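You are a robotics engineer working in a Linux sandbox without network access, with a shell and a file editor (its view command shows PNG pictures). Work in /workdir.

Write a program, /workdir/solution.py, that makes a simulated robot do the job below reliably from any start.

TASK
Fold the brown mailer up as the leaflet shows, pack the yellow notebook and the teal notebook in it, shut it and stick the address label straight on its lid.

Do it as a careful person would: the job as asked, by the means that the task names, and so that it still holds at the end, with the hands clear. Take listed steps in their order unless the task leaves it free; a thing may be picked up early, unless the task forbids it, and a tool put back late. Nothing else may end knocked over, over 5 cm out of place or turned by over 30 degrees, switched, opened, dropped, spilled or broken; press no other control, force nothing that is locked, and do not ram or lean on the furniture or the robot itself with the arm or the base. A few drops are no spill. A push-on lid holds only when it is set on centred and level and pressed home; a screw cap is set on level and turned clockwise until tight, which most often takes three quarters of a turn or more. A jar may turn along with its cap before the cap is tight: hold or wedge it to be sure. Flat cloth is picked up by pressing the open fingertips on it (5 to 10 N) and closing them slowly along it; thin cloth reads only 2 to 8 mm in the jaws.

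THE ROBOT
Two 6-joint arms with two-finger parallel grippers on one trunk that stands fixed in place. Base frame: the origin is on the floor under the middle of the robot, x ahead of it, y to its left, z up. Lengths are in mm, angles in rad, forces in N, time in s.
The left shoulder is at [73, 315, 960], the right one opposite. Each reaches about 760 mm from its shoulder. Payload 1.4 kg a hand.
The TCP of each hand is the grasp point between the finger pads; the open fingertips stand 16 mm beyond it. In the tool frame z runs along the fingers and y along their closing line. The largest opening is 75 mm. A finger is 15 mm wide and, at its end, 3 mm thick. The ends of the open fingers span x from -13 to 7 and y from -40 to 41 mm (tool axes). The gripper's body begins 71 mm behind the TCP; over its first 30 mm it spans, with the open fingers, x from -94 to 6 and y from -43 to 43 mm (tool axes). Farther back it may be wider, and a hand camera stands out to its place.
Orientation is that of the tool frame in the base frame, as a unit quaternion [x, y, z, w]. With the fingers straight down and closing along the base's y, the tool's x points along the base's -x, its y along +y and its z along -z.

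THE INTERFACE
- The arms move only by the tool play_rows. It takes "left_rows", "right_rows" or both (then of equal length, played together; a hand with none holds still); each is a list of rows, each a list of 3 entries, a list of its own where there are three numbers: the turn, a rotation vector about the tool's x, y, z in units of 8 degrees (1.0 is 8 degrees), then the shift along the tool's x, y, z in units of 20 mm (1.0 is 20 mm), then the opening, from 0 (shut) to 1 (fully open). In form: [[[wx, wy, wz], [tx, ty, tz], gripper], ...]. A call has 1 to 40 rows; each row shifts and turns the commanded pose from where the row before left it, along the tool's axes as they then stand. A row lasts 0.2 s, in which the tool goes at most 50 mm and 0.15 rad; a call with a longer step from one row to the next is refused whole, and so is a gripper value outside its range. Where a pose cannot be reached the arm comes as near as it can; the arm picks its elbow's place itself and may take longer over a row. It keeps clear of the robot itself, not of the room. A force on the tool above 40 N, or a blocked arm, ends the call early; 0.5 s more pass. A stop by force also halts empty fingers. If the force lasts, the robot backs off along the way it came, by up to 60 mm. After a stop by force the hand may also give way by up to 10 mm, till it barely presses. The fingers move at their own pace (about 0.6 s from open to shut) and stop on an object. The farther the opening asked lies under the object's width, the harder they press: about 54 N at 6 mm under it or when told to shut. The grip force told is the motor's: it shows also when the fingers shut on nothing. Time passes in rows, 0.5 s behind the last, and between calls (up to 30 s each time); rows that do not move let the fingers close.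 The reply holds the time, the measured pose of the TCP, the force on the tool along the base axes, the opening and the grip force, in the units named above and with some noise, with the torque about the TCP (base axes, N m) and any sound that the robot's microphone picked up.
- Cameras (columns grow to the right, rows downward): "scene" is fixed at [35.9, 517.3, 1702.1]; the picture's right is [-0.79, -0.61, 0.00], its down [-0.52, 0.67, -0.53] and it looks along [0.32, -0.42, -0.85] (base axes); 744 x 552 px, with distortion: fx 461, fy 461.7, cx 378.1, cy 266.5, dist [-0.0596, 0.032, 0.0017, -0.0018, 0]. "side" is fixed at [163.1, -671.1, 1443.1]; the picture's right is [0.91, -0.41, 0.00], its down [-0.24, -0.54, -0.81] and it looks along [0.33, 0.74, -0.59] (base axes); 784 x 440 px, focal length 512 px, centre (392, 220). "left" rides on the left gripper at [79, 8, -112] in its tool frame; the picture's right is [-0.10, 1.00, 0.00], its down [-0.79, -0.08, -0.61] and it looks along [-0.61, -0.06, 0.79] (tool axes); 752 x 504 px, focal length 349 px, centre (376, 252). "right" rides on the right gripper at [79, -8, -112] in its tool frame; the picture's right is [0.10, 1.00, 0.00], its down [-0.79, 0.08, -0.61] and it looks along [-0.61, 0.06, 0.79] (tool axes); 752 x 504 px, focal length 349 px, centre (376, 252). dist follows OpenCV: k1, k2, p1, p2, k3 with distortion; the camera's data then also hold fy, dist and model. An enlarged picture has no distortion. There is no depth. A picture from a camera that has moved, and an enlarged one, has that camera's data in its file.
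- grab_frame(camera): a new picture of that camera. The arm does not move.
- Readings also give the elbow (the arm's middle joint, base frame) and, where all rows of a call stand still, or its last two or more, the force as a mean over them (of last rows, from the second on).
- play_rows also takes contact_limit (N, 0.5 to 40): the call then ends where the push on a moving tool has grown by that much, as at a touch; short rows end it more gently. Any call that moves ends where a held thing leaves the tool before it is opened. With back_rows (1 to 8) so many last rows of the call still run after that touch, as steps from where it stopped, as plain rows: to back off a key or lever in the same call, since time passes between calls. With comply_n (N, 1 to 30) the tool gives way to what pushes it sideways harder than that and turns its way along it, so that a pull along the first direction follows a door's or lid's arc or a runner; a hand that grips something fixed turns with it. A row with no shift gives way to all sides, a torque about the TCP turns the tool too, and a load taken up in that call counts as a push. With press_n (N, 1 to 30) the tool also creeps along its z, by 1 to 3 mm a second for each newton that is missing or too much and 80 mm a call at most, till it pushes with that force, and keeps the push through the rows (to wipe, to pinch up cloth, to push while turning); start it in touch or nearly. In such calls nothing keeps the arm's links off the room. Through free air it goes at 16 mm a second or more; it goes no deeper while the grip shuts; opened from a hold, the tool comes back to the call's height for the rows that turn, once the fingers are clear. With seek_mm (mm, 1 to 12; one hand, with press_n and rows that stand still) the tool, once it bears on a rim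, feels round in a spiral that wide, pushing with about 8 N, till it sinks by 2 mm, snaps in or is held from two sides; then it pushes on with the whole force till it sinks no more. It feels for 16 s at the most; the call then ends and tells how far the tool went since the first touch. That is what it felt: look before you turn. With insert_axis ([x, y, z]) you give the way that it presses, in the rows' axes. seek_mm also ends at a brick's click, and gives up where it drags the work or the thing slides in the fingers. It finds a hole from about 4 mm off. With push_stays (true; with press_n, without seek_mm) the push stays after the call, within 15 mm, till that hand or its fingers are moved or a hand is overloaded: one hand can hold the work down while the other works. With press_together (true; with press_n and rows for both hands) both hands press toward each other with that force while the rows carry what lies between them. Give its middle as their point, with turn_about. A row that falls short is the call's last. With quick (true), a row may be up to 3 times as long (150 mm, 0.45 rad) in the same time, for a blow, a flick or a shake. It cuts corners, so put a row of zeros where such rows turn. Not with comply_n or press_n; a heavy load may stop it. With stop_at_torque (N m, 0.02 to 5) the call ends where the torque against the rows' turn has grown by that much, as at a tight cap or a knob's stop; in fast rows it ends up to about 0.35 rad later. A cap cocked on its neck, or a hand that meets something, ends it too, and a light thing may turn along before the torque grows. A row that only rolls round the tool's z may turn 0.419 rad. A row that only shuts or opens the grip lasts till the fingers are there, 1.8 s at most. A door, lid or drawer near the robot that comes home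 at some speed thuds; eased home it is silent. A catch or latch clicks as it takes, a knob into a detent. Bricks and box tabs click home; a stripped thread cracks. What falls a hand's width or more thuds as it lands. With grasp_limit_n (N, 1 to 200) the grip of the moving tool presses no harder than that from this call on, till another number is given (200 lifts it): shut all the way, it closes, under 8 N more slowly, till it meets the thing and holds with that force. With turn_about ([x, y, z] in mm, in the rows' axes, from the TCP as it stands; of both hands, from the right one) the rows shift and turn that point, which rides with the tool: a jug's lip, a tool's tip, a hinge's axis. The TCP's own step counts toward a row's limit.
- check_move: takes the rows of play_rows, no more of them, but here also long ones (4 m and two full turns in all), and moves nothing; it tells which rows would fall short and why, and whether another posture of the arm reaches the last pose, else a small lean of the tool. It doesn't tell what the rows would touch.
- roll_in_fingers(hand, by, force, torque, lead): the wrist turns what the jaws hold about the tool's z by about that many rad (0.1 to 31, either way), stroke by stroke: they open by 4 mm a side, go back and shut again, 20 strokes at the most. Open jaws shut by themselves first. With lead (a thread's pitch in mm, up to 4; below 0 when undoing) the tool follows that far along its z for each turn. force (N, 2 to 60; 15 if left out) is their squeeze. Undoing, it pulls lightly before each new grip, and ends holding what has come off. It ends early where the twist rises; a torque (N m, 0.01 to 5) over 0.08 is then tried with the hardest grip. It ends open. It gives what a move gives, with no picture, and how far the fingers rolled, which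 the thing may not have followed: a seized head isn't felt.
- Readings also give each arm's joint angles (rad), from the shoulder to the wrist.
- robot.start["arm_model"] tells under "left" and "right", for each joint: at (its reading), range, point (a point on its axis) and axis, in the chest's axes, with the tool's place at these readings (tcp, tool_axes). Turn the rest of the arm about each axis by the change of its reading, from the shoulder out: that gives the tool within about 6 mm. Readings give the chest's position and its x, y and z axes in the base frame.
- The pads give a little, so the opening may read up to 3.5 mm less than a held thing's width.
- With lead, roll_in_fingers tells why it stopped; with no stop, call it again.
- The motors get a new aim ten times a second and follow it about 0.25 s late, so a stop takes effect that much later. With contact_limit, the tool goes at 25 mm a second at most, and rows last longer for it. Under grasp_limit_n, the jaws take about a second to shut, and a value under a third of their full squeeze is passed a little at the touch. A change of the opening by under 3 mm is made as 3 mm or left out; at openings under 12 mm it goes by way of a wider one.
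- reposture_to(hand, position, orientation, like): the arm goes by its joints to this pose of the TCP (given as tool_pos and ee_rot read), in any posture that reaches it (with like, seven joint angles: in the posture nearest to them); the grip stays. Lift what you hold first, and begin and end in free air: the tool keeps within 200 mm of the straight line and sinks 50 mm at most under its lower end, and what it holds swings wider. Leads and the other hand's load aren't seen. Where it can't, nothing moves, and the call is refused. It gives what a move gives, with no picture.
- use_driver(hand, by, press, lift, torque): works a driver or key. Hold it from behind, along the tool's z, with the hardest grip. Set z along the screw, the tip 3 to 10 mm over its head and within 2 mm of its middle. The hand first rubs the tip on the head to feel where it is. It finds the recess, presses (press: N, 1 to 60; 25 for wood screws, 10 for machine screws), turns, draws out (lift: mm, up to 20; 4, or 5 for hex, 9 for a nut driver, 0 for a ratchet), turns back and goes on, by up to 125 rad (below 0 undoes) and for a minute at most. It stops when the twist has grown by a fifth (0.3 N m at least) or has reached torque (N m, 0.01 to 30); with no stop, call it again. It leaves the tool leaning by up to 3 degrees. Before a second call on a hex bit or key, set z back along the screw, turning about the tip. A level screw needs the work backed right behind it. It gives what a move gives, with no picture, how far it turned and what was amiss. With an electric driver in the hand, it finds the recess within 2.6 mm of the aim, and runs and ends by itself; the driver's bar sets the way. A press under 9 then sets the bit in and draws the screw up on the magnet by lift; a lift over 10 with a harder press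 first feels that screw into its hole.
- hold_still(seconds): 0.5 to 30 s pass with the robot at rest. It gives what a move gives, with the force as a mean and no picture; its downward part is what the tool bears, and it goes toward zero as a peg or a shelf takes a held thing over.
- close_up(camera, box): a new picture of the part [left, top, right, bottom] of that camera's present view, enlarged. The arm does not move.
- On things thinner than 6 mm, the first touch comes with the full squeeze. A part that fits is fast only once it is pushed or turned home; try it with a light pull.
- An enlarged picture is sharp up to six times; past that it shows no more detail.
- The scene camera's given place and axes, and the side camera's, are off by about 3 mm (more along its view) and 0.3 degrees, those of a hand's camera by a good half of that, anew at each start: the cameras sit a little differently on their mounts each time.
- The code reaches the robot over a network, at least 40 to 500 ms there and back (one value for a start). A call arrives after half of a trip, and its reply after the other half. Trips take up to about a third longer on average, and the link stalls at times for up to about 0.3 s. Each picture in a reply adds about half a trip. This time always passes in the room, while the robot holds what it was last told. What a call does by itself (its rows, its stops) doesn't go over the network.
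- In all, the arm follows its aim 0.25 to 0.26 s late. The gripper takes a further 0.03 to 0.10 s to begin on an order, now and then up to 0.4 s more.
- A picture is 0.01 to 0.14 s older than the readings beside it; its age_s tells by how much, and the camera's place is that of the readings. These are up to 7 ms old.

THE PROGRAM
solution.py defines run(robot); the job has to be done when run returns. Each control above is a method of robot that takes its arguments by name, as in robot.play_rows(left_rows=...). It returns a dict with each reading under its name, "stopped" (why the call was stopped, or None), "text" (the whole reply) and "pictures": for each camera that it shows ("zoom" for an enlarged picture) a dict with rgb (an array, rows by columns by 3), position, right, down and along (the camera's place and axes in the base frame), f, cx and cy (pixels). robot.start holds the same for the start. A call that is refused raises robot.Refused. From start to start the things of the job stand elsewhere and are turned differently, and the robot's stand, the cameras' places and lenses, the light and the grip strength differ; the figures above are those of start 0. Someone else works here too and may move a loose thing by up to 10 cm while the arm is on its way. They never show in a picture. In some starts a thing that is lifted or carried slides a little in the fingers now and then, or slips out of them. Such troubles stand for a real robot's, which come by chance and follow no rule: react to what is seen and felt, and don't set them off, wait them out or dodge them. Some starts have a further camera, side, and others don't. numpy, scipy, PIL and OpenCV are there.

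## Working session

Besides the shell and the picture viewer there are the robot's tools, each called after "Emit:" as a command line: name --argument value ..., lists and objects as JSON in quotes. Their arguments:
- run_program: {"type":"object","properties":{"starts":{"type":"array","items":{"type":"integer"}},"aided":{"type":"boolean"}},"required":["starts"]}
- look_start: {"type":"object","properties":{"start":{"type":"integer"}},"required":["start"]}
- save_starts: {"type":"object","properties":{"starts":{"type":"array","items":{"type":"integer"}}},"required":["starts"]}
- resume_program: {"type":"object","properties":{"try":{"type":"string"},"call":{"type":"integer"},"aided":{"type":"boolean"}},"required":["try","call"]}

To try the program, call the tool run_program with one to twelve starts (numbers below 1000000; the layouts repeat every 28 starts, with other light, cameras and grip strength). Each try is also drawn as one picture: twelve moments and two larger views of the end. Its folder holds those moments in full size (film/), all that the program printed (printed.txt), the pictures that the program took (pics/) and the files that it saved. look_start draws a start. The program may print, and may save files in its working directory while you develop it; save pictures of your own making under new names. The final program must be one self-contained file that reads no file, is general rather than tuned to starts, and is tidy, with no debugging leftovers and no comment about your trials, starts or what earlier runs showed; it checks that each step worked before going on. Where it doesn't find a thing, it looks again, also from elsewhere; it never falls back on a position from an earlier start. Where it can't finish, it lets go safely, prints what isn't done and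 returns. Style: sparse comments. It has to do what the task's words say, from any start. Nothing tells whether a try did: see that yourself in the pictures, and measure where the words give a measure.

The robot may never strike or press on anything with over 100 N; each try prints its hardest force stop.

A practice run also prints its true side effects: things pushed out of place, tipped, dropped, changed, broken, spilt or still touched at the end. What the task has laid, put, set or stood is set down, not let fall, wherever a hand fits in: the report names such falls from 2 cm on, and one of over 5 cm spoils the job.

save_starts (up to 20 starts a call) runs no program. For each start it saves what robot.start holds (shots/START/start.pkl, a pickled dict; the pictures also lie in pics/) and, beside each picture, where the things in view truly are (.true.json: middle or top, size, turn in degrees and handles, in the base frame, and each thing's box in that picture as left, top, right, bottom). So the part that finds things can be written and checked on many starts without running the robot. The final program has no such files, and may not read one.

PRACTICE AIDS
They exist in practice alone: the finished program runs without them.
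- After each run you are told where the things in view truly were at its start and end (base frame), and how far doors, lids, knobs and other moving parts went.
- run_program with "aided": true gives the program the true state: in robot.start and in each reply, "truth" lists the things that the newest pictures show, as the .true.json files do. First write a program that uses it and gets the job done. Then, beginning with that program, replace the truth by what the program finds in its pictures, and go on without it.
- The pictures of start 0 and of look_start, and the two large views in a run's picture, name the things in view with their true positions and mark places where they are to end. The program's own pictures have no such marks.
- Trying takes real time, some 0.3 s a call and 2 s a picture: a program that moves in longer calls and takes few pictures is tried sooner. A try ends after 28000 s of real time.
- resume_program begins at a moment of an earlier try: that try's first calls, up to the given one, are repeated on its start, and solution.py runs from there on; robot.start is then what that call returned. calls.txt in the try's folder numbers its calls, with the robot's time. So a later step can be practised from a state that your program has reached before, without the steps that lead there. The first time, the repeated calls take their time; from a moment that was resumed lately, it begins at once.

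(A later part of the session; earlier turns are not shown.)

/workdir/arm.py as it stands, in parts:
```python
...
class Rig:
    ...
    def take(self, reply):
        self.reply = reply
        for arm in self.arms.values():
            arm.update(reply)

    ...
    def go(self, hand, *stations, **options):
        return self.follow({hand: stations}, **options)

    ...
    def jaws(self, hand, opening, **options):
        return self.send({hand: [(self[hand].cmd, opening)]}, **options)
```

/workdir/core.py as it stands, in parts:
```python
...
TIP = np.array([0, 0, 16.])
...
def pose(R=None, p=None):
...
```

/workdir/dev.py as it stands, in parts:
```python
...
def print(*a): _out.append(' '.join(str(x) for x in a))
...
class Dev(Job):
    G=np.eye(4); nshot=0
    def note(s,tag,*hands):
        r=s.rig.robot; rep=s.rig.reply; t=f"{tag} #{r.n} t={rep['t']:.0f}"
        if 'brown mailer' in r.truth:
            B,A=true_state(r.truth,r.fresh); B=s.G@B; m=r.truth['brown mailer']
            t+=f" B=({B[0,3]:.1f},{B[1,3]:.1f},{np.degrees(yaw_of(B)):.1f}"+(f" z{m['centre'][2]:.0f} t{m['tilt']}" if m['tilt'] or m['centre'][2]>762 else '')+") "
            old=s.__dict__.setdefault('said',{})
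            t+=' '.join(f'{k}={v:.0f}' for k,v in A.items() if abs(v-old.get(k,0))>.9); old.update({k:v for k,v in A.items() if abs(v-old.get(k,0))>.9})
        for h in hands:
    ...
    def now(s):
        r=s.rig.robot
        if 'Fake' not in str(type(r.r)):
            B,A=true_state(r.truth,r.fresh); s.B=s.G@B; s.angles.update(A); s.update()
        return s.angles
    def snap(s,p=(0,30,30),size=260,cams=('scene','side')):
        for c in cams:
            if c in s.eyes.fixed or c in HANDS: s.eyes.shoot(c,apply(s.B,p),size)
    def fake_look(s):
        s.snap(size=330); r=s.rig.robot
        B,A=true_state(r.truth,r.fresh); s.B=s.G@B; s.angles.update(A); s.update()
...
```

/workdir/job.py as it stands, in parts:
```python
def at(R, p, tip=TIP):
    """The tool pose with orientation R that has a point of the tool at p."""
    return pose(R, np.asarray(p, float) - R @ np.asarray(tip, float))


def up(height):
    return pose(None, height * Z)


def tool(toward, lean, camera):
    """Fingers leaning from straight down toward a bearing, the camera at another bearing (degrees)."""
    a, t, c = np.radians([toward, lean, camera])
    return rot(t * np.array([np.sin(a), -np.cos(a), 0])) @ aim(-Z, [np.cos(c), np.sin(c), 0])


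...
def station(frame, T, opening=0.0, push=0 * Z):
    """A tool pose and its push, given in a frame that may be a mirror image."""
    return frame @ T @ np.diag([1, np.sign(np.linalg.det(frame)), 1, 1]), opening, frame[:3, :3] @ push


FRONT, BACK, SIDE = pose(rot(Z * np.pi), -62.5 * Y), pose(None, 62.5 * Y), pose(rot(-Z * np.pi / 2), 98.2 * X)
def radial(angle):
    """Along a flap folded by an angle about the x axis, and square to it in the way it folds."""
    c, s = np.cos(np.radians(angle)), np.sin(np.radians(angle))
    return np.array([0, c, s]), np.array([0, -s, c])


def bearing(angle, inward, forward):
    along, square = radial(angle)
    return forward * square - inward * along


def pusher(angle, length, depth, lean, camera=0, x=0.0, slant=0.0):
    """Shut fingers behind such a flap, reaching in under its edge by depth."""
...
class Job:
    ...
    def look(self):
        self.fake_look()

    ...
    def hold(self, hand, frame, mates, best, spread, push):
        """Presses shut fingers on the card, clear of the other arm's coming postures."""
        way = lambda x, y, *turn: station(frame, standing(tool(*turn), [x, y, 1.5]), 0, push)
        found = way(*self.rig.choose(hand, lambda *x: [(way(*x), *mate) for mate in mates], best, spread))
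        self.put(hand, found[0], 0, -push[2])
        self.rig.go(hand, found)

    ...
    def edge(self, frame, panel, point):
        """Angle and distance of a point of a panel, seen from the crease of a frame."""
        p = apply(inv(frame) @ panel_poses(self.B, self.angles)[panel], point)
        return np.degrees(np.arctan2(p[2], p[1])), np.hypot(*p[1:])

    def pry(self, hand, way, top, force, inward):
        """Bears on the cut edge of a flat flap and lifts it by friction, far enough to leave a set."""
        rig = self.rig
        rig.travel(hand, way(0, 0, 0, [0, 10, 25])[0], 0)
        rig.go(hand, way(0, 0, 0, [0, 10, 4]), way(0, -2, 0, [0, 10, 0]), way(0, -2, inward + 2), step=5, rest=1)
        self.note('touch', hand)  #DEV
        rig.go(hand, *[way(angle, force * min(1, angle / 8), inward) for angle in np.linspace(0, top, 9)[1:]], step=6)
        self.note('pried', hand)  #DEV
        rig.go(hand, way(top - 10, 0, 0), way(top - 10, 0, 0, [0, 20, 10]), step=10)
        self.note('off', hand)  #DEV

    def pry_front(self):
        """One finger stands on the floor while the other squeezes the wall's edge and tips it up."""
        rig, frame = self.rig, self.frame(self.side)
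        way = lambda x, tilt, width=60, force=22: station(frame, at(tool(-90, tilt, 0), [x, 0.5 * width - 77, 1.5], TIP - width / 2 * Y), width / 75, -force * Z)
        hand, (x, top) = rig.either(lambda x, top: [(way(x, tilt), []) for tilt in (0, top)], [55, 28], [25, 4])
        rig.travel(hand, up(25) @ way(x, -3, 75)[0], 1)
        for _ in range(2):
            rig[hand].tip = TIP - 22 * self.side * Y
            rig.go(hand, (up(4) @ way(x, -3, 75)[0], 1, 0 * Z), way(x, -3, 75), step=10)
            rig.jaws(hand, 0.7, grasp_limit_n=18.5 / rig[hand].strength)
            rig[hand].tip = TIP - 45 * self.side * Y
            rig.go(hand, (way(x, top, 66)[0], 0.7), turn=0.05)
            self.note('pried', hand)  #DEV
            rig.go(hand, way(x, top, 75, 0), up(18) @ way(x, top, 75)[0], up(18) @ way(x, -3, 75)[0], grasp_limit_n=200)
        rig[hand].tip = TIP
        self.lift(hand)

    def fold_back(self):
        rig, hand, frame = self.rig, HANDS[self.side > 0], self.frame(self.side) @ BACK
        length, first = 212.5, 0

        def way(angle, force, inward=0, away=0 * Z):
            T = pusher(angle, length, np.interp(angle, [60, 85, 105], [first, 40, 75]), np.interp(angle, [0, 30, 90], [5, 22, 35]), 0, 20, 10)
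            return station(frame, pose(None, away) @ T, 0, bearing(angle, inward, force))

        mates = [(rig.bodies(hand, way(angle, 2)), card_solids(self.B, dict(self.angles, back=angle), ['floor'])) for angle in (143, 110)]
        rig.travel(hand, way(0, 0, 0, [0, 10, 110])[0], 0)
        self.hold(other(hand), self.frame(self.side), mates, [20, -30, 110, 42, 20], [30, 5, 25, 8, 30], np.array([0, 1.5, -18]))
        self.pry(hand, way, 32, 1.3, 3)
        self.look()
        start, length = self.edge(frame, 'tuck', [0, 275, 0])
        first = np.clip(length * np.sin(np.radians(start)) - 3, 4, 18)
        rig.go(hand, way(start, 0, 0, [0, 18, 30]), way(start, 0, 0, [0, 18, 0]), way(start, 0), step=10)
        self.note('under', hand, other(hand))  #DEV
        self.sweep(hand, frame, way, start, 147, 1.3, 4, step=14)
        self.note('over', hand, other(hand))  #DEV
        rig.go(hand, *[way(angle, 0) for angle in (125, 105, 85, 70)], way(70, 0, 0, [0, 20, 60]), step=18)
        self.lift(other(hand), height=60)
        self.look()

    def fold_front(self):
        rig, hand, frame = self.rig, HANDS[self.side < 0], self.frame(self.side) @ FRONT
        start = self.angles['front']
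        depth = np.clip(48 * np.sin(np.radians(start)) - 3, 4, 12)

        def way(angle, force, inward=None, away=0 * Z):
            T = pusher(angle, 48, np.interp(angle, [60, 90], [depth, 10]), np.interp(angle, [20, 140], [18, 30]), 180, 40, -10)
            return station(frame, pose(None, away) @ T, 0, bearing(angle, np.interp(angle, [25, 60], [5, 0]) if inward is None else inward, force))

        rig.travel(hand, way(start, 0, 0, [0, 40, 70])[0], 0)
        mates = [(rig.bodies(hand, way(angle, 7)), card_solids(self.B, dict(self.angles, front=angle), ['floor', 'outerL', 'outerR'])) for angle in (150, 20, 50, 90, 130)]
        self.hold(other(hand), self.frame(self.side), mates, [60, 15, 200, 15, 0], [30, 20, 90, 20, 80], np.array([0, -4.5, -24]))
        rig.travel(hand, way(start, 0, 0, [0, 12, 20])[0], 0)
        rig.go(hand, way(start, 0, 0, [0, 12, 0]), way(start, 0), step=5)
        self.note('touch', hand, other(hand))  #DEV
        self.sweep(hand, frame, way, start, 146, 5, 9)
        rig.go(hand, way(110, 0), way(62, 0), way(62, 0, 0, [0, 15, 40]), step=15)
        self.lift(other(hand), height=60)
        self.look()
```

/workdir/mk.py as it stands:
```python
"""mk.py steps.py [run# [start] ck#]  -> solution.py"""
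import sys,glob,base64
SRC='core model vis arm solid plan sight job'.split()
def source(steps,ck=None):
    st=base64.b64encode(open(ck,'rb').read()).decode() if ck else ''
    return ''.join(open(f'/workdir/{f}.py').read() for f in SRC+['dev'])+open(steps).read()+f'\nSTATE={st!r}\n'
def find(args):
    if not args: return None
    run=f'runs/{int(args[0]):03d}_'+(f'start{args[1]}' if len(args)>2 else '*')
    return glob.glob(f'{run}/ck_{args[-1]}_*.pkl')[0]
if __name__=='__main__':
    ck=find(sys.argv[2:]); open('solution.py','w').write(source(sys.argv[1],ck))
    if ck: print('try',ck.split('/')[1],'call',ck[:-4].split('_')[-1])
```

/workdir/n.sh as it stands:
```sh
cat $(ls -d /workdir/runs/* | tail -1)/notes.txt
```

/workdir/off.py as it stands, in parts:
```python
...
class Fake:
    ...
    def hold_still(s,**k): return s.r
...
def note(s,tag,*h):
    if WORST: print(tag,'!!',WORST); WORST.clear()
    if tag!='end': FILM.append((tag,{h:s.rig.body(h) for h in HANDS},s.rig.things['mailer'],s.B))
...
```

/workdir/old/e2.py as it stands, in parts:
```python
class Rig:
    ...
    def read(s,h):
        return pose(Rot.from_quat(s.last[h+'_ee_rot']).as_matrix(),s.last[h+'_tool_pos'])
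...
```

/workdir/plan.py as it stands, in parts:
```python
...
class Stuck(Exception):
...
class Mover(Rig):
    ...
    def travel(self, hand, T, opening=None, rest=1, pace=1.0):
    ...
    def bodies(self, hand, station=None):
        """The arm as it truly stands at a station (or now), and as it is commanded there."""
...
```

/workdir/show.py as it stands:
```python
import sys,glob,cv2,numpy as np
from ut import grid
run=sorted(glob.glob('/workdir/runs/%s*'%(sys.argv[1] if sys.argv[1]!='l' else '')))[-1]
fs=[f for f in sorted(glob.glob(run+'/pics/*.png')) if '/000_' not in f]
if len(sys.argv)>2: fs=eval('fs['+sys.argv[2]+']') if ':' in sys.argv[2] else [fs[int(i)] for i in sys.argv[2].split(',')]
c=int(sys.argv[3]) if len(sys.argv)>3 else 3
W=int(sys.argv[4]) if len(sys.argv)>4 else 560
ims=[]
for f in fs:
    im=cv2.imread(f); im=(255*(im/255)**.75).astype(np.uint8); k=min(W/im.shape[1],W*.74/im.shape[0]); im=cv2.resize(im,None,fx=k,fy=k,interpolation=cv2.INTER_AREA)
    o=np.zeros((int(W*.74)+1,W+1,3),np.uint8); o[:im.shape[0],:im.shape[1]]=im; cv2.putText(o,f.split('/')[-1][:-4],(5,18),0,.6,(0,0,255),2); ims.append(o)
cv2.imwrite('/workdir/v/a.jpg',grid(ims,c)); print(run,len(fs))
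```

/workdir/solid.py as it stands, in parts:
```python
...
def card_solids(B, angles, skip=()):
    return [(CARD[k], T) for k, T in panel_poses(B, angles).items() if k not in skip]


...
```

Emit:
resume_program --try "040_start19" --call 66 --aided true

```text
start 19: the program ran to its end; ended at 223 s after 50 calls; force stops 1, the hardest at 40 N; side effects: sampler is still touched; picture: runs/041_start19/film.png
truly, at the start (base frame, mm): brown mailer middle [400.0, 119.0, 761.0], turned 163.0 degrees; yellow notebook middle [401.0, 386.0, 815.0], turned 180.0 degrees; brown mailer inside top [399.0, 116.0, 763.0], turned 163.0 degrees; teal notebook middle [405.0, 330.0, 815.0], turned 180.0 degrees; address label middle [278.0, -277.0, 835.0], turned -113.0 degrees; brown mailer right front ear middle [309.0, 237.0, 761.0], turned to -0.0 degrees (shut 90.0, open 0.0); brown mailer right lid wing middle [249.0, -16.0, 761.0], turned to 0.0 degrees (shut 90.0, open 0.0); brown mailer right back ear middle [258.0, 74.0, 761.0], turned to 0.0 degrees (shut 90.0, open 0.0); brown mailer right outer wall middle [283.0, 156.0, 761.0], turned to 0.0 degrees (shut 90.0, open 0.0); brown mailer lid middle [349.0, -44.0, 761.0], turned to -0.0 degrees (shut 90.0, open 0.0); brown mailer right wall top middle [257.0, 164.0, 761.0], turned to 0.0 degrees (shut 90.0, open 0.0); brown mailer right inner wall middle [232.0, 172.0, 761.0], turned to 0.0 degrees (shut 90.0, open 0.0); brown mailer back wall middle [374.0, 37.0, 761.0], turned to -0.0 degrees (shut 90.0, open 0.0); brown mailer front wall middle [426.0, 202.0, 761.0], turned to 0.0 degrees (shut 90.0, open 0.0); sample holder middle [403.0, 358.0, 776.0], turned -85.0 degrees;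 brown mailer tuck flap middle [325.0, -122.0, 761.0], turned to -0.0 degrees (shut 90.0, open 0.0)
truly, at the end (base frame, mm): brown mailer middle [401.0, 117.0, 761.0], turned 163.0 degrees; yellow notebook middle [401.0, 386.0, 815.0], turned 180.0 degrees; brown mailer inside top [400.0, 113.0, 763.0], turned 163.0 degrees; teal notebook middle [405.0, 330.0, 815.0], turned 180.0 degrees; address label middle [278.0, -277.0, 835.0], turned -113.0 degrees; brown mailer front wall middle [426.0, 200.0, 762.0], turned to 1.0 degrees (shut 90.0, open 0.0); brown mailer tuck flap middle [327.0, -125.0, 762.0], turned to 1.2 degrees (shut 90.0, open 0.0); brown mailer right front ear middle [309.0, 234.0, 762.0], turned to 0.0 degrees (shut 90.0, open 0.0); brown mailer right outer wall middle [284.0, 153.0, 762.0], turned to 0.5 degrees (shut 90.0, open 0.0); brown mailer back wall middle [376.0, 34.0, 762.0], turned to 0.0 degrees (shut 90.0, open 0.0); brown mailer lid middle [351.0, -47.0, 762.0], turned to 0.0 degrees (shut 90.0, open 0.0); brown mailer left front ear middle [543.0, 163.0, 762.0], turned to 0.1 degrees (shut 90.0, open 0.0); brown mailer left outer wall middle [518.0, 82.0, 762.0], turned to 0.2 degrees (shut 90.0, open 0.0); label feeder middle [315.0, -293.0, 797.0], turned -113.0 degrees; brown mailer right wall top middle [257.0, 161.0, 762.0], turned to -0.0 degrees (shut 90.0, open 0.0); brown mailer right lid wing middle [251.0, -19.0, 762.0], turned to 1.2 degrees (shut 90.0, open 0.0)
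truly, parts that move: brown mailer right front ear turns from 90 (shut) to 0 (open) degrees: -0 at the start, -0 to -0 on the way, 0 at the end; brown mailer right lid wing turns from 90 (shut) to 0 (open) degrees: 0 at the start, 0 to 1.4 on the way, 1.2 at the end; brown mailer right back ear turns from 90 (shut) to 0 (open) degrees: 0 at the start, 0 to 0.2 on the way, 0.2 at the end; brown mailer right outer wall turns from 90 (shut) to 0 (open) degrees: 0 at the start, 0 to 0.7 on the way, 0.5 at the end; brown mailer lid turns from 90 (shut) to 0 (open) degrees: -0 at the start, -0.1 to 9.8 on the way, 0 at the end; brown mailer right wall top turns from 90 (shut) to 0 (open) degrees: 0 at the start, 0 to 0 on the way, -0 at the end; brown mailer right inner wall turns from 90 (shut) to 0 (open) degrees: 0 at the start, 0 to 0 on the way, -0 at the end; brown mailer back wall turns from 90 (shut) to 0 (open) degrees: -0 at the start, -0 to 10.4 on the way, 0 at the end
```

```bash
cd /workdir && sh n.sh | sed 's/B=([^)]*)//; s/ t=[0-9]*//'; python show.py l : 5 300
```

```text
== exp
fit left [  8. -30.  92.  45.   6.] 20.0
-- 5 10 2 3
down #72   |r e=[1.3 2.2 2. ] F=[-0.2 -0.6 -4.1] w=0
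in #73   |r e=[ 1.9 -3.8  2.7] F=[-0.6 -4.6 -3.5] w=0
ease #75   |r e=[ 2.  -2.9  2. ] F=[-0.6 -2.8 -1.8] w=0
a2 #76   |r e=[ 1.6 -3.3 -1.7] F=[-0.7 -1.9  2.5] w=0
a6 #77  lid=3 back=3 |r e=[ 0.9 -3.2  0.2] F=[-0.6 -2.2  0.8] w=0
a18 #78  lid=1 back=0 tuck=1 |r e=[ -5.2 -18.5   6. ] F=[-0.2 -0.9 -0.3] w=0
-- 5 0 5 3
down #81   |r e=[1.3 1.1 1.6] F=[ 0.2 -0.6 -6.5] w=0
in #82   |r e=[-1.7 -5.3  2. ] F=[ 0.  -7.8 -5.1] w=0
ease #84   |r e=[-2.2 -3.9  2. ] F=[ 0.5 -2.9 -1.7] w=0
a2 #85   |r e=[-1.8 -3.7 -1. ] F=[-0.1 -2.4  1.3] w=0
a6 #86  lid=3 back=3 |r e=[-2.1 -3.9  0.2] F=[ 0.  -2.7  0.4] w=0
a18 #87  lid=10 back=10 |r e=[-1.9 -4.7  0.5] F=[ 0.  -2.7  1.2] w=0
-- -4 0 5 3
down #90  wingR=1 lid=-0 back=0 |r e=[0.  1.2 1.4] F=[ 0.1 -0.2 -6.3] w=0
in #91   |r e=[ 0.2 -5.4  1.6] F=[-0.3 -7.5 -4.6] w=0
ease #93   |r e=[-0.2 -4.1  1.5] F=[-0.2 -2.7 -1. ] w=0
a2 #94   |r e=[-0.7 -4.  -0.8] F=[-0.3 -2.5  0.9] w=0
a6 #95  lid=3 back=3 |r e=[-0.7 -4.6 -0.3] F=[-0.4 -2.4  0.6] w=0
a18 #96  lid=10 back=10 |r e=[-0.3 -5.  -1. ] F=[-0.4 -2.5  0.9] w=0
-- 15 0 5 3
down #99  lid=-0 back=0 |r e=[2.3 2.8 1.1] F=[-0.  -0.8 -6. ] w=0
in #100   |r e=[-2.9 -5.5  2.5] F=[-0.  -7.4 -4.8] w=0
ease #102   |r e=[-3.2 -4.8  2.2] F=[ 0.  -2.5 -0.6] w=0
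a2 #103   |r e=[-3.4 -4.8  0.7] F=[ 0.  -2.1  1.5] w=0
a6 #104  lid=3 back=3 |r e=[-2.9 -4.7  0.3] F=[-0.3 -2.   1.8] w=0
a18 #105  lid=0 back=0 |r e=[ -5.8 -16.4   5. ] F=[-0.2  0.5  2.7] w=0
-- 5 0 5 5
down #108   |r e=[0.8 1.5 1.7] F=[-0.1 -0.6 -6.2] w=0
in #109   |r e=[-1.9 -7.6  2.6] F=[-0.1 -9.5 -4.6] w=0
ease #111   |r e=[-1.6 -5.4  2. ] F=[-0.1 -4.6  0.2] w=0
a2 #112  lid=1 |r e=[-2.  -5.8  1.1] F=[-0.3 -4.3  0.9] w=0
a6 #113  lid=3 back=3 |r e=[-1.1 -5.9  0.2] F=[-0.5 -3.7  2.9] w=0
a18 #114  lid=10 back=10 |r e=[-1.4 -6.  -0.5] F=[-0.2 -4.1  2.5] w=0
done 101s #116  lid=0 back=0
/workdir/runs/041_start19 5
```

View /workdir/v/a.jpg

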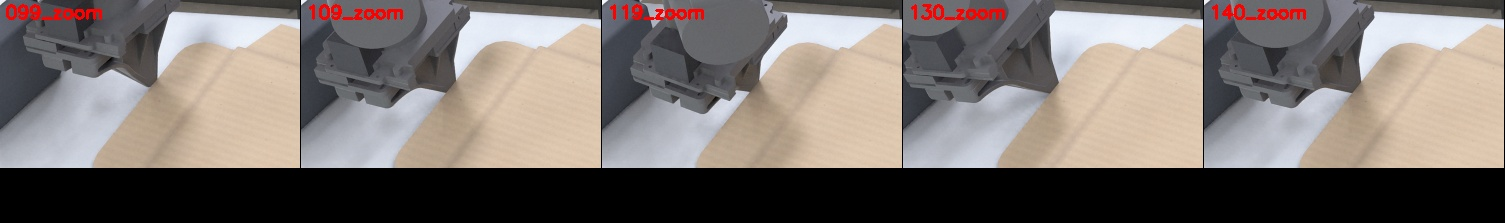

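```bash
cd /workdir
python - <<'E'
s=open('job.py').read()
a=s.index('        rig.travel(hand, way(0, 0, 0, [0, 10, 25])[0], 0)'); b=s.index('    def pry_front')
s=s[:a]+'''        rig.travel(hand, way(0, 0, 0, [0, 8, 25])[0], 0)
        rig.go(hand, way(0, 0, 0, [0, 8, 4]), way(0, -5, 0, [0, 8, 0]), step=6, rest=1)
        rig.go(hand, way(0, -5, inward + 5), way(0, 0, inward), step=5, rest=1)
        self.note('touch', hand)  #DEV
        rig.go(hand, *[way(angle, force * min(1, angle / 15), inward) for angle in np.linspace(0, top, 9)[1:]], step=6)
        self.note('pried', hand)  #DEV
        rig.go(hand, way(top - 16, 0, 0), way(top - 16, 0, 0, [0, 20, 0]), step=10)
        self.note('off', hand)  #DEV

'''+s[b:]
s=s.replace("rig.jaws(hand, 0.7, grasp_limit_n=18.5 / rig[hand].strength)","rig.jaws(hand, 0.7, grasp_limit_n=13)\n            self.note(f\"shut {rig.reply[hand + '_grasp_force']}\", hand)  #DEV")
s=s.replace("""            rig.go(hand, (way(x, top, 66)[0], 0.7), turn=0.05)
            self.note('pried', hand)  #DEV
""","""            for k in (.25,.5,.75,1):
                rig.go(hand, (way(x, top*k, 71-5*k*k)[0], 0.7), turn=0.05)
                self.note(f"pried {rig.reply[hand + '_grasp_force']}", hand)  #DEV
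""")
s=s.replace("np.interp(angle, [0, 30, 90], [5, 22, 35]), 0, 20, 10)","np.interp(angle, [0, 30, 90], [12, 22, 35]) * (first > 0), 0, 20)")
s=s.replace("""        mates = [(rig.bodies(hand, way(angle, 2)), card_solids(self.B, dict(self.angles, back=angle), ['floor'])) for angle in (143, 110)]
        rig.travel""","""        first = 10
        mates = [(rig.bodies(hand, way(angle, 2)), card_solids(self.B, dict(self.angles, back=angle), ['floor'])) for angle in (143, 110)]
        first = 0
        rig.travel""")
s=s.replace("self.pry(hand, way, 32, 1.3, 3)","self.pry(hand, way, 34, 1.3, 3.3)")
open('job.py','w').write(s)
E
cat > st.py <<'E'
STEPS=['calibrate','fake_survey','sides','pry_front','look','fold_back','fold_front']
Dev.sides=lambda s:setattr(s,'side',1 if s.B[0,0]<0 else -1)
FAKE=[{'front':15},{'back':8},{'back':77},{'front':77}]
E
python off.py st.py 39 19 2 && python mk.py st.py 39 19 2
```

```text
== sides 0.0s cpu, t=102
fit left [55. 28.] 20.0
shut 38.2 !! {'left table': -1.1}
shut 38.2 !! {'left table': -1.1}
== pry_front 0.6s cpu, t=134
== look 0.0s cpu, t=134
fit left [  4.5 -31.9  96.2  50.    8.9] 14.8
under !! {'right feeder': 2.9}
== fold_back 2.7s cpu, t=186
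fit right [ 56.8   9.5 202.7  25.5  -0.3] 20.0
touch !! {'left holder': 9.4}
== fold_front 1.6s cpu, t=214
try 039_start19 call 50
```

Emit:
resume_program --try "039_start19" --call 50 --aided true

```text
start 19: the program ran to its end; ended at 237 s after 67 calls; force stops 0; side effects: none; picture: runs/042_start19/film.png
truly, at the start (base frame, mm): brown mailer middle [400.0, 119.0, 761.0], turned 163.0 degrees; yellow notebook middle [401.0, 386.0, 815.0], turned 180.0 degrees; brown mailer inside top [399.0, 116.0, 763.0], turned 163.0 degrees; teal notebook middle [405.0, 330.0, 815.0], turned 180.0 degrees; address label middle [278.0, -277.0, 835.0], turned -113.0 degrees; brown mailer right front ear middle [309.0, 237.0, 761.0], turned to -0.0 degrees (shut 90.0, open 0.0); brown mailer right lid wing middle [249.0, -16.0, 761.0], turned to 0.0 degrees (shut 90.0, open 0.0); brown mailer right back ear middle [258.0, 74.0, 761.0], turned to 0.0 degrees (shut 90.0, open 0.0); brown mailer right outer wall middle [283.0, 156.0, 761.0], turned to 0.0 degrees (shut 90.0, open 0.0); brown mailer lid middle [349.0, -44.0, 761.0], turned to -0.0 degrees (shut 90.0, open 0.0); brown mailer right wall top middle [257.0, 164.0, 761.0], turned to 0.0 degrees (shut 90.0, open 0.0); brown mailer right inner wall middle [232.0, 172.0, 761.0], turned to 0.0 degrees (shut 90.0, open 0.0); brown mailer back wall middle [374.0, 37.0, 761.0], turned to -0.0 degrees (shut 90.0, open 0.0); brown mailer front wall middle [426.0, 202.0, 761.0], turned to 0.0 degrees (shut 90.0, open 0.0); sample holder middle [403.0, 358.0, 776.0], turned -85.0 degrees; brown mailer tuck flap middle [325.0, -122.0, 761.0], turned to -0.0 degrees (shut 90.0, open 0.0)
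truly, at the end (base frame, mm): brown mailer middle [403.0, 124.0, 761.0], turned 162.0 degrees; yellow notebook middle [401.0, 386.0, 815.0], turned 180.0 degrees; brown mailer inside top [401.0, 120.0, 763.0], turned 162.0 degrees; teal notebook middle [405.0, 330.0, 815.0], turned 180.0 degrees; address label middle [278.0, -277.0, 835.0], turned -113.0 degrees; brown mailer right outer wall middle [286.0, 161.0, 762.0], turned to 0.0 degrees (shut 90.0, open 0.0); brown mailer front wall middle [429.0, 206.0, 762.0], turned to 0.0 degrees (shut 90.0, open 0.0); brown mailer right back ear middle [260.0, 80.0, 762.0], turned to 0.0 degrees (shut 90.0, open 0.0); brown mailer back wall middle [376.0, 42.0, 762.0], turned to 0.0 degrees (shut 90.0, open 0.0); brown mailer right wall top middle [260.0, 170.0, 762.0], turned to -0.0 degrees (shut 90.0, open 0.0); brown mailer left front ear middle [545.0, 168.0, 762.0], turned to 0.0 degrees (shut 90.0, open 0.0); brown mailer right inner wall middle [234.0, 178.0, 762.0], turned to -0.0 degrees (shut 90.0, open 0.0); brown mailer right front ear middle [312.0, 243.0, 762.0], turned to 0.0 degrees (shut 90.0, open 0.0); brown mailer right lid wing middle [250.0, -10.0, 762.0], turned to 1.3 degrees (shut 90.0, open 0.0); brown mailer left outer wall middle [519.0, 87.0, 762.0], turned to 0.1 degrees (shut 90.0, open 0.0); brown mailer lid middle [351.0, -39.0, 762.0], turned to -0.0 degrees (shut 90.0, open 0.0)
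truly, parts that move: brown mailer right front ear turns from 90 (shut) to 0 (open) degrees: -0 at the start, -0 to -0 on the way, 0 at the end; brown mailer right lid wing turns from 90 (shut) to 0 (open) degrees: 0 at the start, 0 to 1.4 on the way, 1.3 at the end; brown mailer right back ear turns from 90 (shut) to 0 (open) degrees: 0 at the start, 0 to 0 on the way, 0 at the end; brown mailer right outer wall turns from 90 (shut) to 0 (open) degrees: 0 at the start, 0 to 0 on the way, 0 at the end; brown mailer lid turns from 90 (shut) to 0 (open) degrees: -0 at the start, -0 to -0 on the way, -0 at the end; brown mailer right wall top turns from 90 (shut) to 0 (open) degrees: 0 at the start, 0 to 0 on the way, -0 at the end; brown mailer right inner wall turns from 90 (shut) to 0 (open) degrees: 0 at the start, 0 to 0 on the way, -0 at the end; brown mailer back wall turns from 90 (shut) to 0 (open) degrees: -0 at the start, -0 to -0 on the way, 0 at the end
```

```bash
cd /workdir && cat > n.sh <<'E'
for d in $(ls -d /workdir/runs/$(ls /workdir/runs | tail -1 | cut -c1-3)_*); do echo "## $d"; python3 - $d/notes.txt <<'P'
import sys,re
last=None
for l in open(sys.argv[1]):
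    l=re.sub(r' t=\d+','',l.rstrip()); m=re.search(r'B=\([^)]*\)',l)
    if m:
        if m[0]==last: l=l.replace(m[0],'')
        last=m[0]
    print(re.sub(r' +',' ',l).replace('[ ','['))
P
done
E
sh n.sh
```

```text
## /workdir/runs/042_start19
== sides
done 1s #51 B=(403.8,118.9,162.7)
== pry_front
fit left [55. 28.] 20.0
shut 10.7 #55 B=(404.8,120.2,162.6) |l e=[1.3 -2.1 -2.2] F=[-0.1 -2.7 -22.7] w=68
pried 0.1 #56 B=(405.1,121.6,162.3) |l e=[1.6 3.8 -3.7] F=[-0.1 -5.3 -21.5] w=53
pried 0.0 #57 |l e=[0.6 4. -4.5] F=[-0.7 -4.9 -20.7] w=53
pried 0.1 #58 |l e=[1.3 4.7 -6. ] F=[-0.9 -4.1 -19.4] w=52
pried 0.1 #59 |l e=[1.3 5.6 -6.4] F=[-1. -3.6 -19.5] w=52
shut 14.3 #62 B=(405.4,122.0,162.5) |l e=[0.8 -0.4 -3. ] F=[-0.1 -2.2 -22.7] w=72
pried 10.6 #63 front=13 |l e=[0.6 0.3 -3.2] F=[-0.2 -5.2 -21.5] w=72
pried 0.0 #64 B=(405.8,122.6,162.3) front=0 |l e=[-0. 6.2 -4.4] F=[-0.7 -5.2 -20.8] w=56
pried 0.1 #65 B=(405.8,122.8,162.3) |l e=[-0.3 7.8 -6.2] F=[-0.9 -4.7 -19.9] w=52
pried 0.1 #66 |l e=[0.1 8.9 -6.7] F=[-0.9 -4.3 -20.6] w=52
done 44s #69 
== look
done 2s #72 
== fold_back
fit left [-8. -31.5 90.6 50. 3.6] 14.9
touch #79 B=(406.1,123.8,162.3) |r e=[-0.7 -3.5 2.1] F=[-0.1 -3. -2.8] w=0
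pried #80 wingR=1 tuck=1 |r e=[-7.7 -22.8 0.8] F=[0.2 0.3 0.4] w=0
off #81 |r e=[-0.2 -1.4 -0.1] F=[0.1 -0. 0.1] w=0
under #84 |r e=[1.2 15.7 2. ] F=[1.3 -3.8 -5.6] w=0 |l e=[1.6 -1. -7.6] F=[0.4 -0.2 -16.4] w=0
sweep 14 lag -1 rho 207/211 R 1.3 #85 
sweep 29 lag -1 rho 206/210 R 0.9 #86 
sweep 44 lag -0 rho 208/208 R 0.4 #87 
sweep 59 lag 0 rho 206/208 R 0.2 #88 
sweep 73 lag -0 rho 188/189 R 0.3 #89 
sweep 87 lag 0 rho 168/167 R 0.2 #90 
sweep 101 lag 0 rho 142/142 R 0.2 #91 
sweep 115 lag 0 rho 133/134 R 0.3 #92 
sweep 128 lag 0 rho 131/134 R 0.3 #93 B=(406.1,123.6,162.3)
sweep 142 lag -0 rho 133/134 R 0.3 #94 
sweep 147 lag -0 rho 133/134 R 0.2 #95 
over #95 |r e=[-0.6 0.6 -1.2] F=[-0. 0.5 0.4] w=0 |l e=[1.2 -0.8 -6.8] F=[0.5 -0.1 -16.8] w=0
done 65s #100 B=(406.4,123.6,162.3)
== fold_front
fit right [59.1 26.7 227.4 13.3 -24.1] 20.0
touch #106 B=(406.4,123.8,162.3) |l e=[4.7 29. 2.5] F=[0.2 -0.5 2.6] w=0 |r e=[-0.4 4.6 -3.3] F=[0. -4.3 -25.4] w=0
sweep 16 lag -54 rho 26/48 R 5.0 #107 
sweep 86 lag -1 rho 38/38 R 0.0 #108 B=(406.6,123.8,162.2)
sweep 103 lag 0 rho 35/37 R 0.0 #109 
sweep 119 lag 2 rho 36/36 R 0.0 #110 
sweep 133 lag 0 rho 34/36 R 0.2 #111 
sweep 146 lag -3 rho 35/36 R 0.2 #112 
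done 28s #117 
```

```bash
cd /workdir && python - <<'E'
s=open('job.py').read()
s=s.replace("""        rig.go(hand, way(0, -5, inward + 5), way(0, 0, inward), step=5, rest=1)
""","""        rig.go(hand, way(0, -2, 2, [0, 8, 0]), way(0, -2, inward + 3), step=5, rest=1)
        self.note('in', hand)  #DEV
        rig.go(hand, way(0, -6, inward), way(0, -6, inward), way(0, -2, inward + 3), way(0, -2, inward + 3), way(0, -1, inward), rest=1)
""")
a=s.index("        for _ in range(2):\n            rig[hand].tip"); b=s.index("        rig[hand].tip = TIP\n")
s=s[:a]+'''        for _ in range(4):
            rig[hand].tip = TIP - 22 * self.side * Y
            rig.go(hand, (up(4) @ way(x, -3, 75)[0], 1, 0 * Z), way(x, -3, 75, 22, 4), step=10)
            rig.jaws(hand, 0.7, grasp_limit_n=19)
            self.note(f"shut {rig.reply[hand + '_grasp_force']}", hand)  #DEV
            rig[hand].tip = TIP - 45 * self.side * Y
            T, _, push = way(x, top, 66, 21, 4)
            rig.go(hand, (T, 0.7, push), turn=0.065)
            self.note(f"pried {rig.reply[hand + '_grasp_force']}", hand)  #DEV
            rig.go(hand, way(x, top, 75, 0), up(18) @ way(x, top, 75)[0], up(18) @ way(x, -3, 75)[0], grasp_limit_n=200)
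            self.look()
            frame = self.frame(self.side)
            if self.angles['front'] > 14:
                break
'''+s[b:]
s=s.replace("way = lambda x, tilt, width=60, force=22: station(frame, at(tool(-90, tilt, 0), [x, 0.5 * width - 77, 1.5], TIP - width / 2 * Y), width / 75, -force * Z)",
"way = lambda x, tilt, width=60, force=22, inward=0: station(frame, at(tool(-90, tilt, 0), [x, 0.5 * width - 77, 1.5], TIP - width / 2 * Y), width / 75, inward * Y - force * Z)")
s=s.replace("""        self.pry(hand, way, 34, 1.3, 3.3)
        self.look()
        start, length = self.edge(frame, 'tuck', [0, 275, 0])
""","""        for _ in range(4):
            self.pry(hand, way, 34, 1.3, 3.5)
            self.look()
            frame = self.frame(self.side) @ BACK
            start, length = self.edge(frame, 'tuck', [0, 275, 0])
            if start > 3:
                break
        else:
            raise Stuck('the lid does not come up')
""")
s=s.replace("        start = self.angles['front']\n","        start = self.angles['front']\n        assert start > 8  #DEV\n")
open('job.py','w').write(s)
s=open('dev.py').read()
s=s.replace("s.snap(size=330); r=s.rig.robot","s.snap(size=330,cams=s.CAMS); r=s.rig.robot").replace("G=np.eye(4); nshot=0","G=np.eye(4); CAMS=('scene','side')")
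open('dev.py','w').write(s)
E
cat > st.py <<'E'
STEPS=['calibrate','fake_survey','sides','pry_front','fold_back','fold_front']
Dev.sides=lambda s:setattr(s,'side',1 if s.B[0,0]<0 else -1)
FAKE=[{'front':15},{'back':8},{'back':77},{'front':77}]
E
python off.py st.py 39 19 2 && python mk.py st.py 39 19 2
```

```text
== sides 0.0s cpu, t=102
fit left [55. 28.] 20.0
shut 38.2 !! {'left table': -1.1}
== pry_front 0.3s cpu, t=119
fit left [  4.5 -31.9  96.2  50.    8.9] 14.8
under !! {'right feeder': 2.9}
== fold_back 2.4s cpu, t=173
fit right [ 56.8   9.5 202.7  25.5  -0.3] 20.0
touch !! {'left holder': 9.4}
== fold_front 1.4s cpu, t=201
try 039_start19 call 50
```

Emit:
resume_program --try "039_start19" --call 50 --aided true

```text
start 19: the program ran to its end; ended at 257 s after 77 calls; force stops 0; side effects: none; picture: runs/043_start19/film.png
truly, at the start (base frame, mm): brown mailer middle [400.0, 119.0, 761.0], turned 163.0 degrees; yellow notebook middle [401.0, 386.0, 815.0], turned 180.0 degrees; brown mailer inside top [399.0, 116.0, 763.0], turned 163.0 degrees; teal notebook middle [405.0, 330.0, 815.0], turned 180.0 degrees; address label middle [278.0, -277.0, 835.0], turned -113.0 degrees; brown mailer right front ear middle [309.0, 237.0, 761.0], turned to -0.0 degrees (shut 90.0, open 0.0); brown mailer right lid wing middle [249.0, -16.0, 761.0], turned to 0.0 degrees (shut 90.0, open 0.0); brown mailer right back ear middle [258.0, 74.0, 761.0], turned to 0.0 degrees (shut 90.0, open 0.0); brown mailer right outer wall middle [283.0, 156.0, 761.0], turned to 0.0 degrees (shut 90.0, open 0.0); brown mailer lid middle [349.0, -44.0, 761.0], turned to -0.0 degrees (shut 90.0, open 0.0); brown mailer right wall top middle [257.0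, 164.0, 761.0], turned to 0.0 degrees (shut 90.0, open 0.0); brown mailer right inner wall middle [232.0, 172.0, 761.0], turned to 0.0 degrees (shut 90.0, open 0.0); brown mailer back wall middle [374.0, 37.0, 761.0], turned to -0.0 degrees (shut 90.0, open 0.0); brown mailer front wall middle [426.0, 202.0, 761.0], turned to 0.0 degrees (shut 90.0, open 0.0); sample holder middle [403.0, 358.0, 776.0], turned -85.0 degrees; brown mailer tuck flap middle [325.0, -122.0, 761.0], turned to -0.0 degrees (shut 90.0, open 0.0)
truly, at the end (base frame, mm): brown mailer middle [401.0, 115.0, 761.0], turned 159.0 degrees; yellow notebook middle [401.0, 386.0, 815.0], turned 180.0 degrees; brown mailer inside top [399.0, 111.0, 763.0], turned 159.0 degrees; teal notebook middle [405.0, 330.0, 815.0], turned 180.0 degrees; address label middle [278.0, -277.0, 835.0], turned -113.0 degrees; brown mailer front wall middle [426.0, 180.0, 784.0], turned to 72.3 degrees (shut 90.0, open 0.0); brown mailer right outer wall middle [286.0, 159.0, 762.0], turned to 0.2 degrees (shut 90.0, open 0.0); brown mailer right back ear middle [261.0, 93.0, 783.0], turned to -1.1 degrees (shut 90.0, open 0.0); brown mailer right lid wing middle [268.0, 61.0, 867.0], turned to -0.0 degrees (shut 90.0, open 0.0); brown mailer right wall top middle [261.0, 169.0, 762.0], turned to -0.0 degrees (shut 90.0, open 0.0); brown mailer right front ear middle [312.0, 224.0, 783.0], turned to -1.3 degrees (shut 90.0, open 0.0); brown mailer back wall middle [375.0, 49.0, 784.0], turned to 70.7 degrees (shut 90.0, open 0.0); brown mailer right inner wall middle [236.0, 178.0, 762.0], turned to -0.0 degrees (shut 90.0, open 0.0); brown mailer left front ear middle [540.0, 136.0, 783.0], turned to -1.3 degrees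 (shut 90.0, open 0.0); brown mailer lid middle [366.0, 24.0, 865.0], turned to 1.1 degrees (shut 90.0, open 0.0); brown mailer left outer wall middle [515.0, 71.0, 762.0], turned to 0.0 degrees (shut 90.0, open 0.0)
truly, parts that move: brown mailer right front ear turns from 90 (shut) to 0 (open) degrees: -0 at the start, -2.2 to -0 on the way, -1.3 at the end; brown mailer right lid wing turns from 90 (shut) to 0 (open) degrees: 0 at the start, 0 to 0 on the way, -0 at the end; brown mailer right back ear turns from 90 (shut) to 0 (open) degrees: 0 at the start, -5.5 to 0 on the way, -1.1 at the end; brown mailer right outer wall turns from 90 (shut) to 0 (open) degrees: 0 at the start, 0 to 0.4 on the way, 0.2 at the end; brown mailer lid turns from 90 (shut) to 0 (open) degrees: -0 at the start, -1.7 to 14.7 on the way, 1.1 at the end; brown mailer right wall top turns from 90 (shut) to 0 (open) degrees: 0 at the start, 0 to 0 on the way, -0 at the end; brown mailer right inner wall turns from 90 (shut) to 0 (open) degrees: 0 at the start, 0 to 0 on the way, -0 at the end; brown mailer back wall turns from 90 (shut) to 0 (open) degrees: -0 at the start, -0 to 137.5 on the way, 70.7 at the end
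```

```bash
cd /workdir && sh n.sh
```

```text
## /workdir/runs/043_start19
== sides
done 1s #51 B=(403.8,118.9,162.7)
== pry_front
fit left [55. 28.] 20.0
shut 15.3 #55 B=(404.4,120.2,162.7) |l e=[1.2 1.7 -2.3] F=[-0. 1.8 -22.7] w=69
pried 7.7 #56 front=42 |l e=[1.2 3.1 -4.3] F=[-0.9 1.7 -18.9] w=62
done 24s #61 B=(404.2,119.2,162.7) front=16
== fold_back
fit left [4.2 -32.1 95.8 50. 8.5] 14.9
in #68 B=(404.4,119.2,162.7) |r e=[-1.7 -3.5 1.9] F=[0. -6.2 -2.8] w=0
touch #69 |r e=[-2.4 -3.2 2.1] F=[0.5 -3.6 -3.1] w=0
pried #70 tuck=1 |r e=[-7.8 -23.2 0.9] F=[0.2 0.1 0.1] w=0
off #71 |r e=[-0.3 -0.4 -1.5] F=[0.1 0.1 1. ] w=0
in #76 |r e=[-0.4 -3.9 2.4] F=[-0. -6.2 -3.6] w=0
touch #77 |r e=[-0.6 -2.5 1.9] F=[0.3 -3.5 -3.6] w=0
pried #78 B=(404.4,119.5,162.8) lid=15 back=22 tuck=3 |r e=[-0.3 -4.6 -1.4] F=[-0.3 -2.5 -0.3] w=0
off #79 lid=-2 back=3 tuck=1 |r e=[-2. -0.1 -0.5] F=[0.5 -0.2 -0.7] w=0
in #84 B=(404.8,120.0,162.6) |r e=[-2.1 -3.2 1.7] F=[0.2 -6.5 -3.4] w=0
touch #85 |r e=[-2.5 -2.1 1.6] F=[0.8 -3.5 -3.4] w=0
pried #86 lid=14 back=25 tuck=3 |r e=[-2.6 -7.9 -0.7] F=[-0. -2. -0.3] w=0
off #87 lid=-1 back=5 tuck=1 |r e=[-1.8 -0.3 0.1] F=[0.5 -0.3 -0.7] w=0
under #90 |r e=[-0.6 1. -0.7] F=[0.3 -0.2 -0.4] w=0 |l e=[1.1 -2. -6.8] F=[0.3 0.4 -17.2] w=0
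sweep 18 lag -0 rho 207/206 R 1.3 #91 lid=5 back=15
sweep 32 lag 0 rho 205/203 R 1.2 #92 lid=11 back=24 tuck=2
sweep 46 lag -0 rho 203/201 R 1.3 #93 lid=13 back=36
sweep 60 lag 0 rho 201/200 R 1.3 #94 back=50
sweep 74 lag -1 rho 185/184 R 1.3 #95 back=65
sweep 89 lag 0 rho 169/165 R 1.1 #96 lid=11 back=80
sweep 103 lag 0 rho 137/140 R 1.1 #97 lid=10 back=96
sweep 117 lag 1 rho 136/135 R 1.2 #98 back=110
sweep 130 lag 0 rho 136/135 R 1.4 #99 back=124
sweep 143 lag 1 rho 135/135 R 1.5 #100 bearR=-2 lid=11 back=136
sweep 147 lag 2 rho 135/135 R 1.7 #101 bearR=-6 lid=12 back=138 tuck=0
over #101 |r e=[-1.8 2.2 2.7] F=[0.1 -1.7 -1.9] w=0 |l e=[1.1 -1.9 -6.7] F=[0.3 0.4 -17.3] w=0
done 127s #106 bearR=-1 lid=1 back=71
== fold_front
fit right [74.1 3.4 197.7 21.2 -14.9] 20.0
touch #112 B=(404.8,120.0,162.4) |l e=[1.5 0.5 -0.6] F=[0.1 4.1 -0.8] w=0 |r e=[3.2 4.6 -3.5] F=[-0. -4.4 -25. ] w=0
sweep 32 lag -8 rho 37/42 R 5.0 #113 B=(404.8,115.2,159.4) front=37
sweep 56 lag 9 rho 36/39 R 4.3 #114 B=(404.8,115.0,159.4) front=45
sweep 62 lag 3 rho 36/38 R 5.1 #115 B=(404.8,114.8,159.2) front=56
sweep 75 lag 2 rho 35/38 R 5.3 #116 B=(404.6,114.6,159.1) front=67
sweep 90 lag 3 rho 36/37 R 5.4 #117 B=(404.6,114.4,159.1) front=76
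sweep 103 lag 4 rho 36/37 R 5.6 #118 B=(404.3,114.2,158.9) front=87
sweep 115 lag 3 rho 38/36 R 5.9 #119 front=100
sweep 128 lag -2 rho 40/36 R 6.1 #120 front=119
sweep 146 lag 2 rho 40/36 R 6.0 #121 fearR=-1 front=135 fearL=-1
sweep 146 lag 2 rho 40/36 R 6.2 #122 fearR=-2 fearL=-2
done 35s #127 fearR=-1 front=72 fearL=-1
```

```bash
cd /workdir
cat > st.py <<'E'
STEPS=['calibrate','fake_survey','exp']
def exp(s):
    rig,hand,frame=s.rig,'right',s.frame(1)@BACK
    rig.travel(hand,station(frame,up(110)@pusher(0,222,0,5,0,20,10))[0],0)
    s.hold('left',s.frame(1),[(rig.bodies(hand),[])],[8,-30,92,45,6],[1,1,1,1,1],np.array([0,0,-18]))
    for face,step,N in (('pad',6,3.5),('pad',14,3.5),('out',14,3.5),('out',6,6),('pad',6,6),('out',3,3.5),('pad',3,3.5)):
        s.now(); frame=s.frame(1)@BACK
        def way(angle,force,inward=0,away=0*Z):
            if face=='out': return station(frame,pose(None,away)@pusher(angle,212.5,0,0,0,20),0,bearing(angle,inward,force))
            along,square=radial(angle)
            return station(frame,at(tool(-90,-4,0),20*X+212.5*along-1.5*square+away,TIP-37.5*Y),1,bearing(angle,inward,force))
        rig[hand].tip=TIP-37.5*Y*(face=='pad')
        print('--',face,step,N)
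        rig.go(hand,way(0,0,0,[0,-10,25]),step=20)
        rig.go(hand,way(0,0,0,[0,-10,5]),way(0,-4,0,[0,-10,3]),way(0,-4,0,[0,-10,3]),way(0,0,0,[0,-10,12]),way(0,0,0,[0,8,12]),step=8)
        rig.go(hand,way(0,0,0,[0,8,4]),way(0,-5,0,[0,8,0]),step=6,rest=1); s.note('down',hand)
        rig.go(hand,way(0,-2,2,[0,8,0]),way(0,-2,N+3),way(0,-2,N+3),way(0,-5,N),way(0,-2,N+2),way(0,0,N),step=5,rest=1); s.note('in',hand)
        rig.go(hand,*[way(a,1.3*min(1,a/15),N) for a in (6,12,18)],step=step); s.note('up',hand)
        rig.take(rig.robot.hold_still(seconds=4)); s.note('held',hand)
        rig.go(hand,way(10,0,0,[0,15,0]),step=15)
Dev.exp=exp
E
python off.py st.py 39 19 2 | grep -v "^--" && python mk.py st.py 39 19 2
```

```text
fit left [  8. -30.  92.  45.   6.] 19.0
down !! {'right table': -5.5}
in !! {'right table': -5.5}
down !! {'right table': -5.5}
in !! {'right table': -5.5}
down !! {'right table': -5.5}
in !! {'right table': -5.5}
down !! {'right table': -5.5}
in !! {'right table': -5.5}
up !! {'right table': -2.7}
== exp 1.8s cpu, t=213
try 039_start19 call 50
```

```bash
cd /workdir && sed -i 's/tool(-90,-4,0)/tool(-90,4,0)/' st.py && python off.py st.py 39 19 2 | grep -v "^--" && python mk.py st.py 39 19 2
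```

```text
fit left [  8. -30.  92.  45.   6.] 19.0
== exp 1.7s cpu, t=213
try 039_start19 call 50
```

Emit:
resume_program --try "039_start19" --call 50 --aided true

```text
start 19: the program ran to its end; ended at 250 s after 54 calls; force stops 0; side effects: sampler is still touched; picture: runs/044_start19/film.png
truly, at the start (base frame, mm): brown mailer middle [400.0, 119.0, 761.0], turned 163.0 degrees; yellow notebook middle [401.0, 386.0, 815.0], turned 180.0 degrees; brown mailer inside top [399.0, 116.0, 763.0], turned 163.0 degrees; teal notebook middle [405.0, 330.0, 815.0], turned 180.0 degrees; address label middle [278.0, -277.0, 835.0], turned -113.0 degrees; brown mailer right front ear middle [309.0, 237.0, 761.0], turned to -0.0 degrees (shut 90.0, open 0.0); brown mailer right lid wing middle [249.0, -16.0, 761.0], turned to 0.0 degrees (shut 90.0, open 0.0); brown mailer right back ear middle [258.0, 74.0, 761.0], turned to 0.0 degrees (shut 90.0, open 0.0); brown mailer right outer wall middle [283.0, 156.0, 761.0], turned to 0.0 degrees (shut 90.0, open 0.0); brown mailer lid middle [349.0, -44.0, 761.0], turned to -0.0 degrees (shut 90.0, open 0.0); brown mailer right wall top middle [257.0, 164.0, 761.0], turned to 0.0 degrees (shut 90.0, open 0.0); brown mailer right inner wall middle [232.0, 172.0, 761.0], turned to 0.0 degrees (shut 90.0, open 0.0); brown mailer back wall middle [374.0, 37.0, 761.0], turned to -0.0 degrees (shut 90.0, open 0.0); brown mailer front wall middle [426.0, 202.0, 761.0], turned to 0.0 degrees (shut 90.0, open 0.0); sample holder middle [403.0, 358.0, 776.0], turned -85.0 degrees; brown mailer tuck flap middle [325.0, -122.0, 761.0], turned to -0.0 degrees (shut 90.0, open 0.0)
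truly, at the end (base frame, mm): brown mailer middle [402.0, 124.0, 761.0], turned 162.0 degrees; yellow notebook middle [401.0, 386.0, 815.0], turned 180.0 degrees; brown mailer inside top [401.0, 120.0, 763.0], turned 162.0 degrees; teal notebook middle [405.0, 330.0, 815.0], turned 180.0 degrees; address label middle [278.0, -277.0, 835.0], turned -113.0 degrees; brown mailer front wall middle [429.0, 206.0, 762.0], turned to 0.4 degrees (shut 90.0, open 0.0); brown mailer tuck flap middle [325.0, -117.0, 762.0], turned to 1.2 degrees (shut 90.0, open 0.0); brown mailer lid middle [350.0, -40.0, 762.0], turned to -0.1 degrees (shut 90.0, open 0.0); brown mailer right front ear middle [312.0, 242.0, 762.0], turned to 0.0 degrees (shut 90.0, open 0.0); brown mailer right outer wall middle [286.0, 161.0, 762.0], turned to 0.2 degrees (shut 90.0, open 0.0); brown mailer right lid wing middle [250.0, -10.0, 762.0], turned to 0.0 degrees (shut 90.0, open 0.0); brown mailer back wall middle [376.0, 41.0, 762.0], turned to 0.1 degrees (shut 90.0, open 0.0); brown mailer left front ear middle [545.0, 168.0, 762.0], turned to 0.0 degrees (shut 90.0, open 0.0); brown mailer left outer wall middle [519.0, 87.0, 762.0], turned to 0.1 degrees (shut 90.0, open 0.0); brown mailer right wall top middle [260.0, 169.0, 762.0], turned to -0.0 degrees (shut 90.0, open 0.0); brown mailer left lid wing middle [449.0, -74.0, 762.0], turned to 0.1 degrees (shut 90.0, open 0.0)
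truly, parts that move: brown mailer right front ear turns from 90 (shut) to 0 (open) degrees: -0 at the start, -0 to -0 on the way, 0 at the end; brown mailer right lid wing turns from 90 (shut) to 0 (open) degrees: 0 at the start, 0 to 0.1 on the way, 0 at the end; brown mailer right back ear turns from 90 (shut) to 0 (open) degrees: 0 at the start, 0 to 0 on the way, 0 at the end; brown mailer right outer wall turns from 90 (shut) to 0 (open) degrees: 0 at the start, 0 to 0.2 on the way, 0.2 at the end; brown mailer lid turns from 90 (shut) to 0 (open) degrees: -0 at the start, -0.1 to 10.2 on the way, -0.1 at the end; brown mailer right wall top turns from 90 (shut) to 0 (open) degrees: 0 at the start, 0 to 0 on the way, -0 at the end; brown mailer right inner wall turns from 90 (shut) to 0 (open) degrees: 0 at the start, 0 to 0 on the way, 0 at the end; brown mailer back wall turns from 90 (shut) to 0 (open) degrees: -0 at the start, -0 to 9.8 on the way, 0.1 at the end
```

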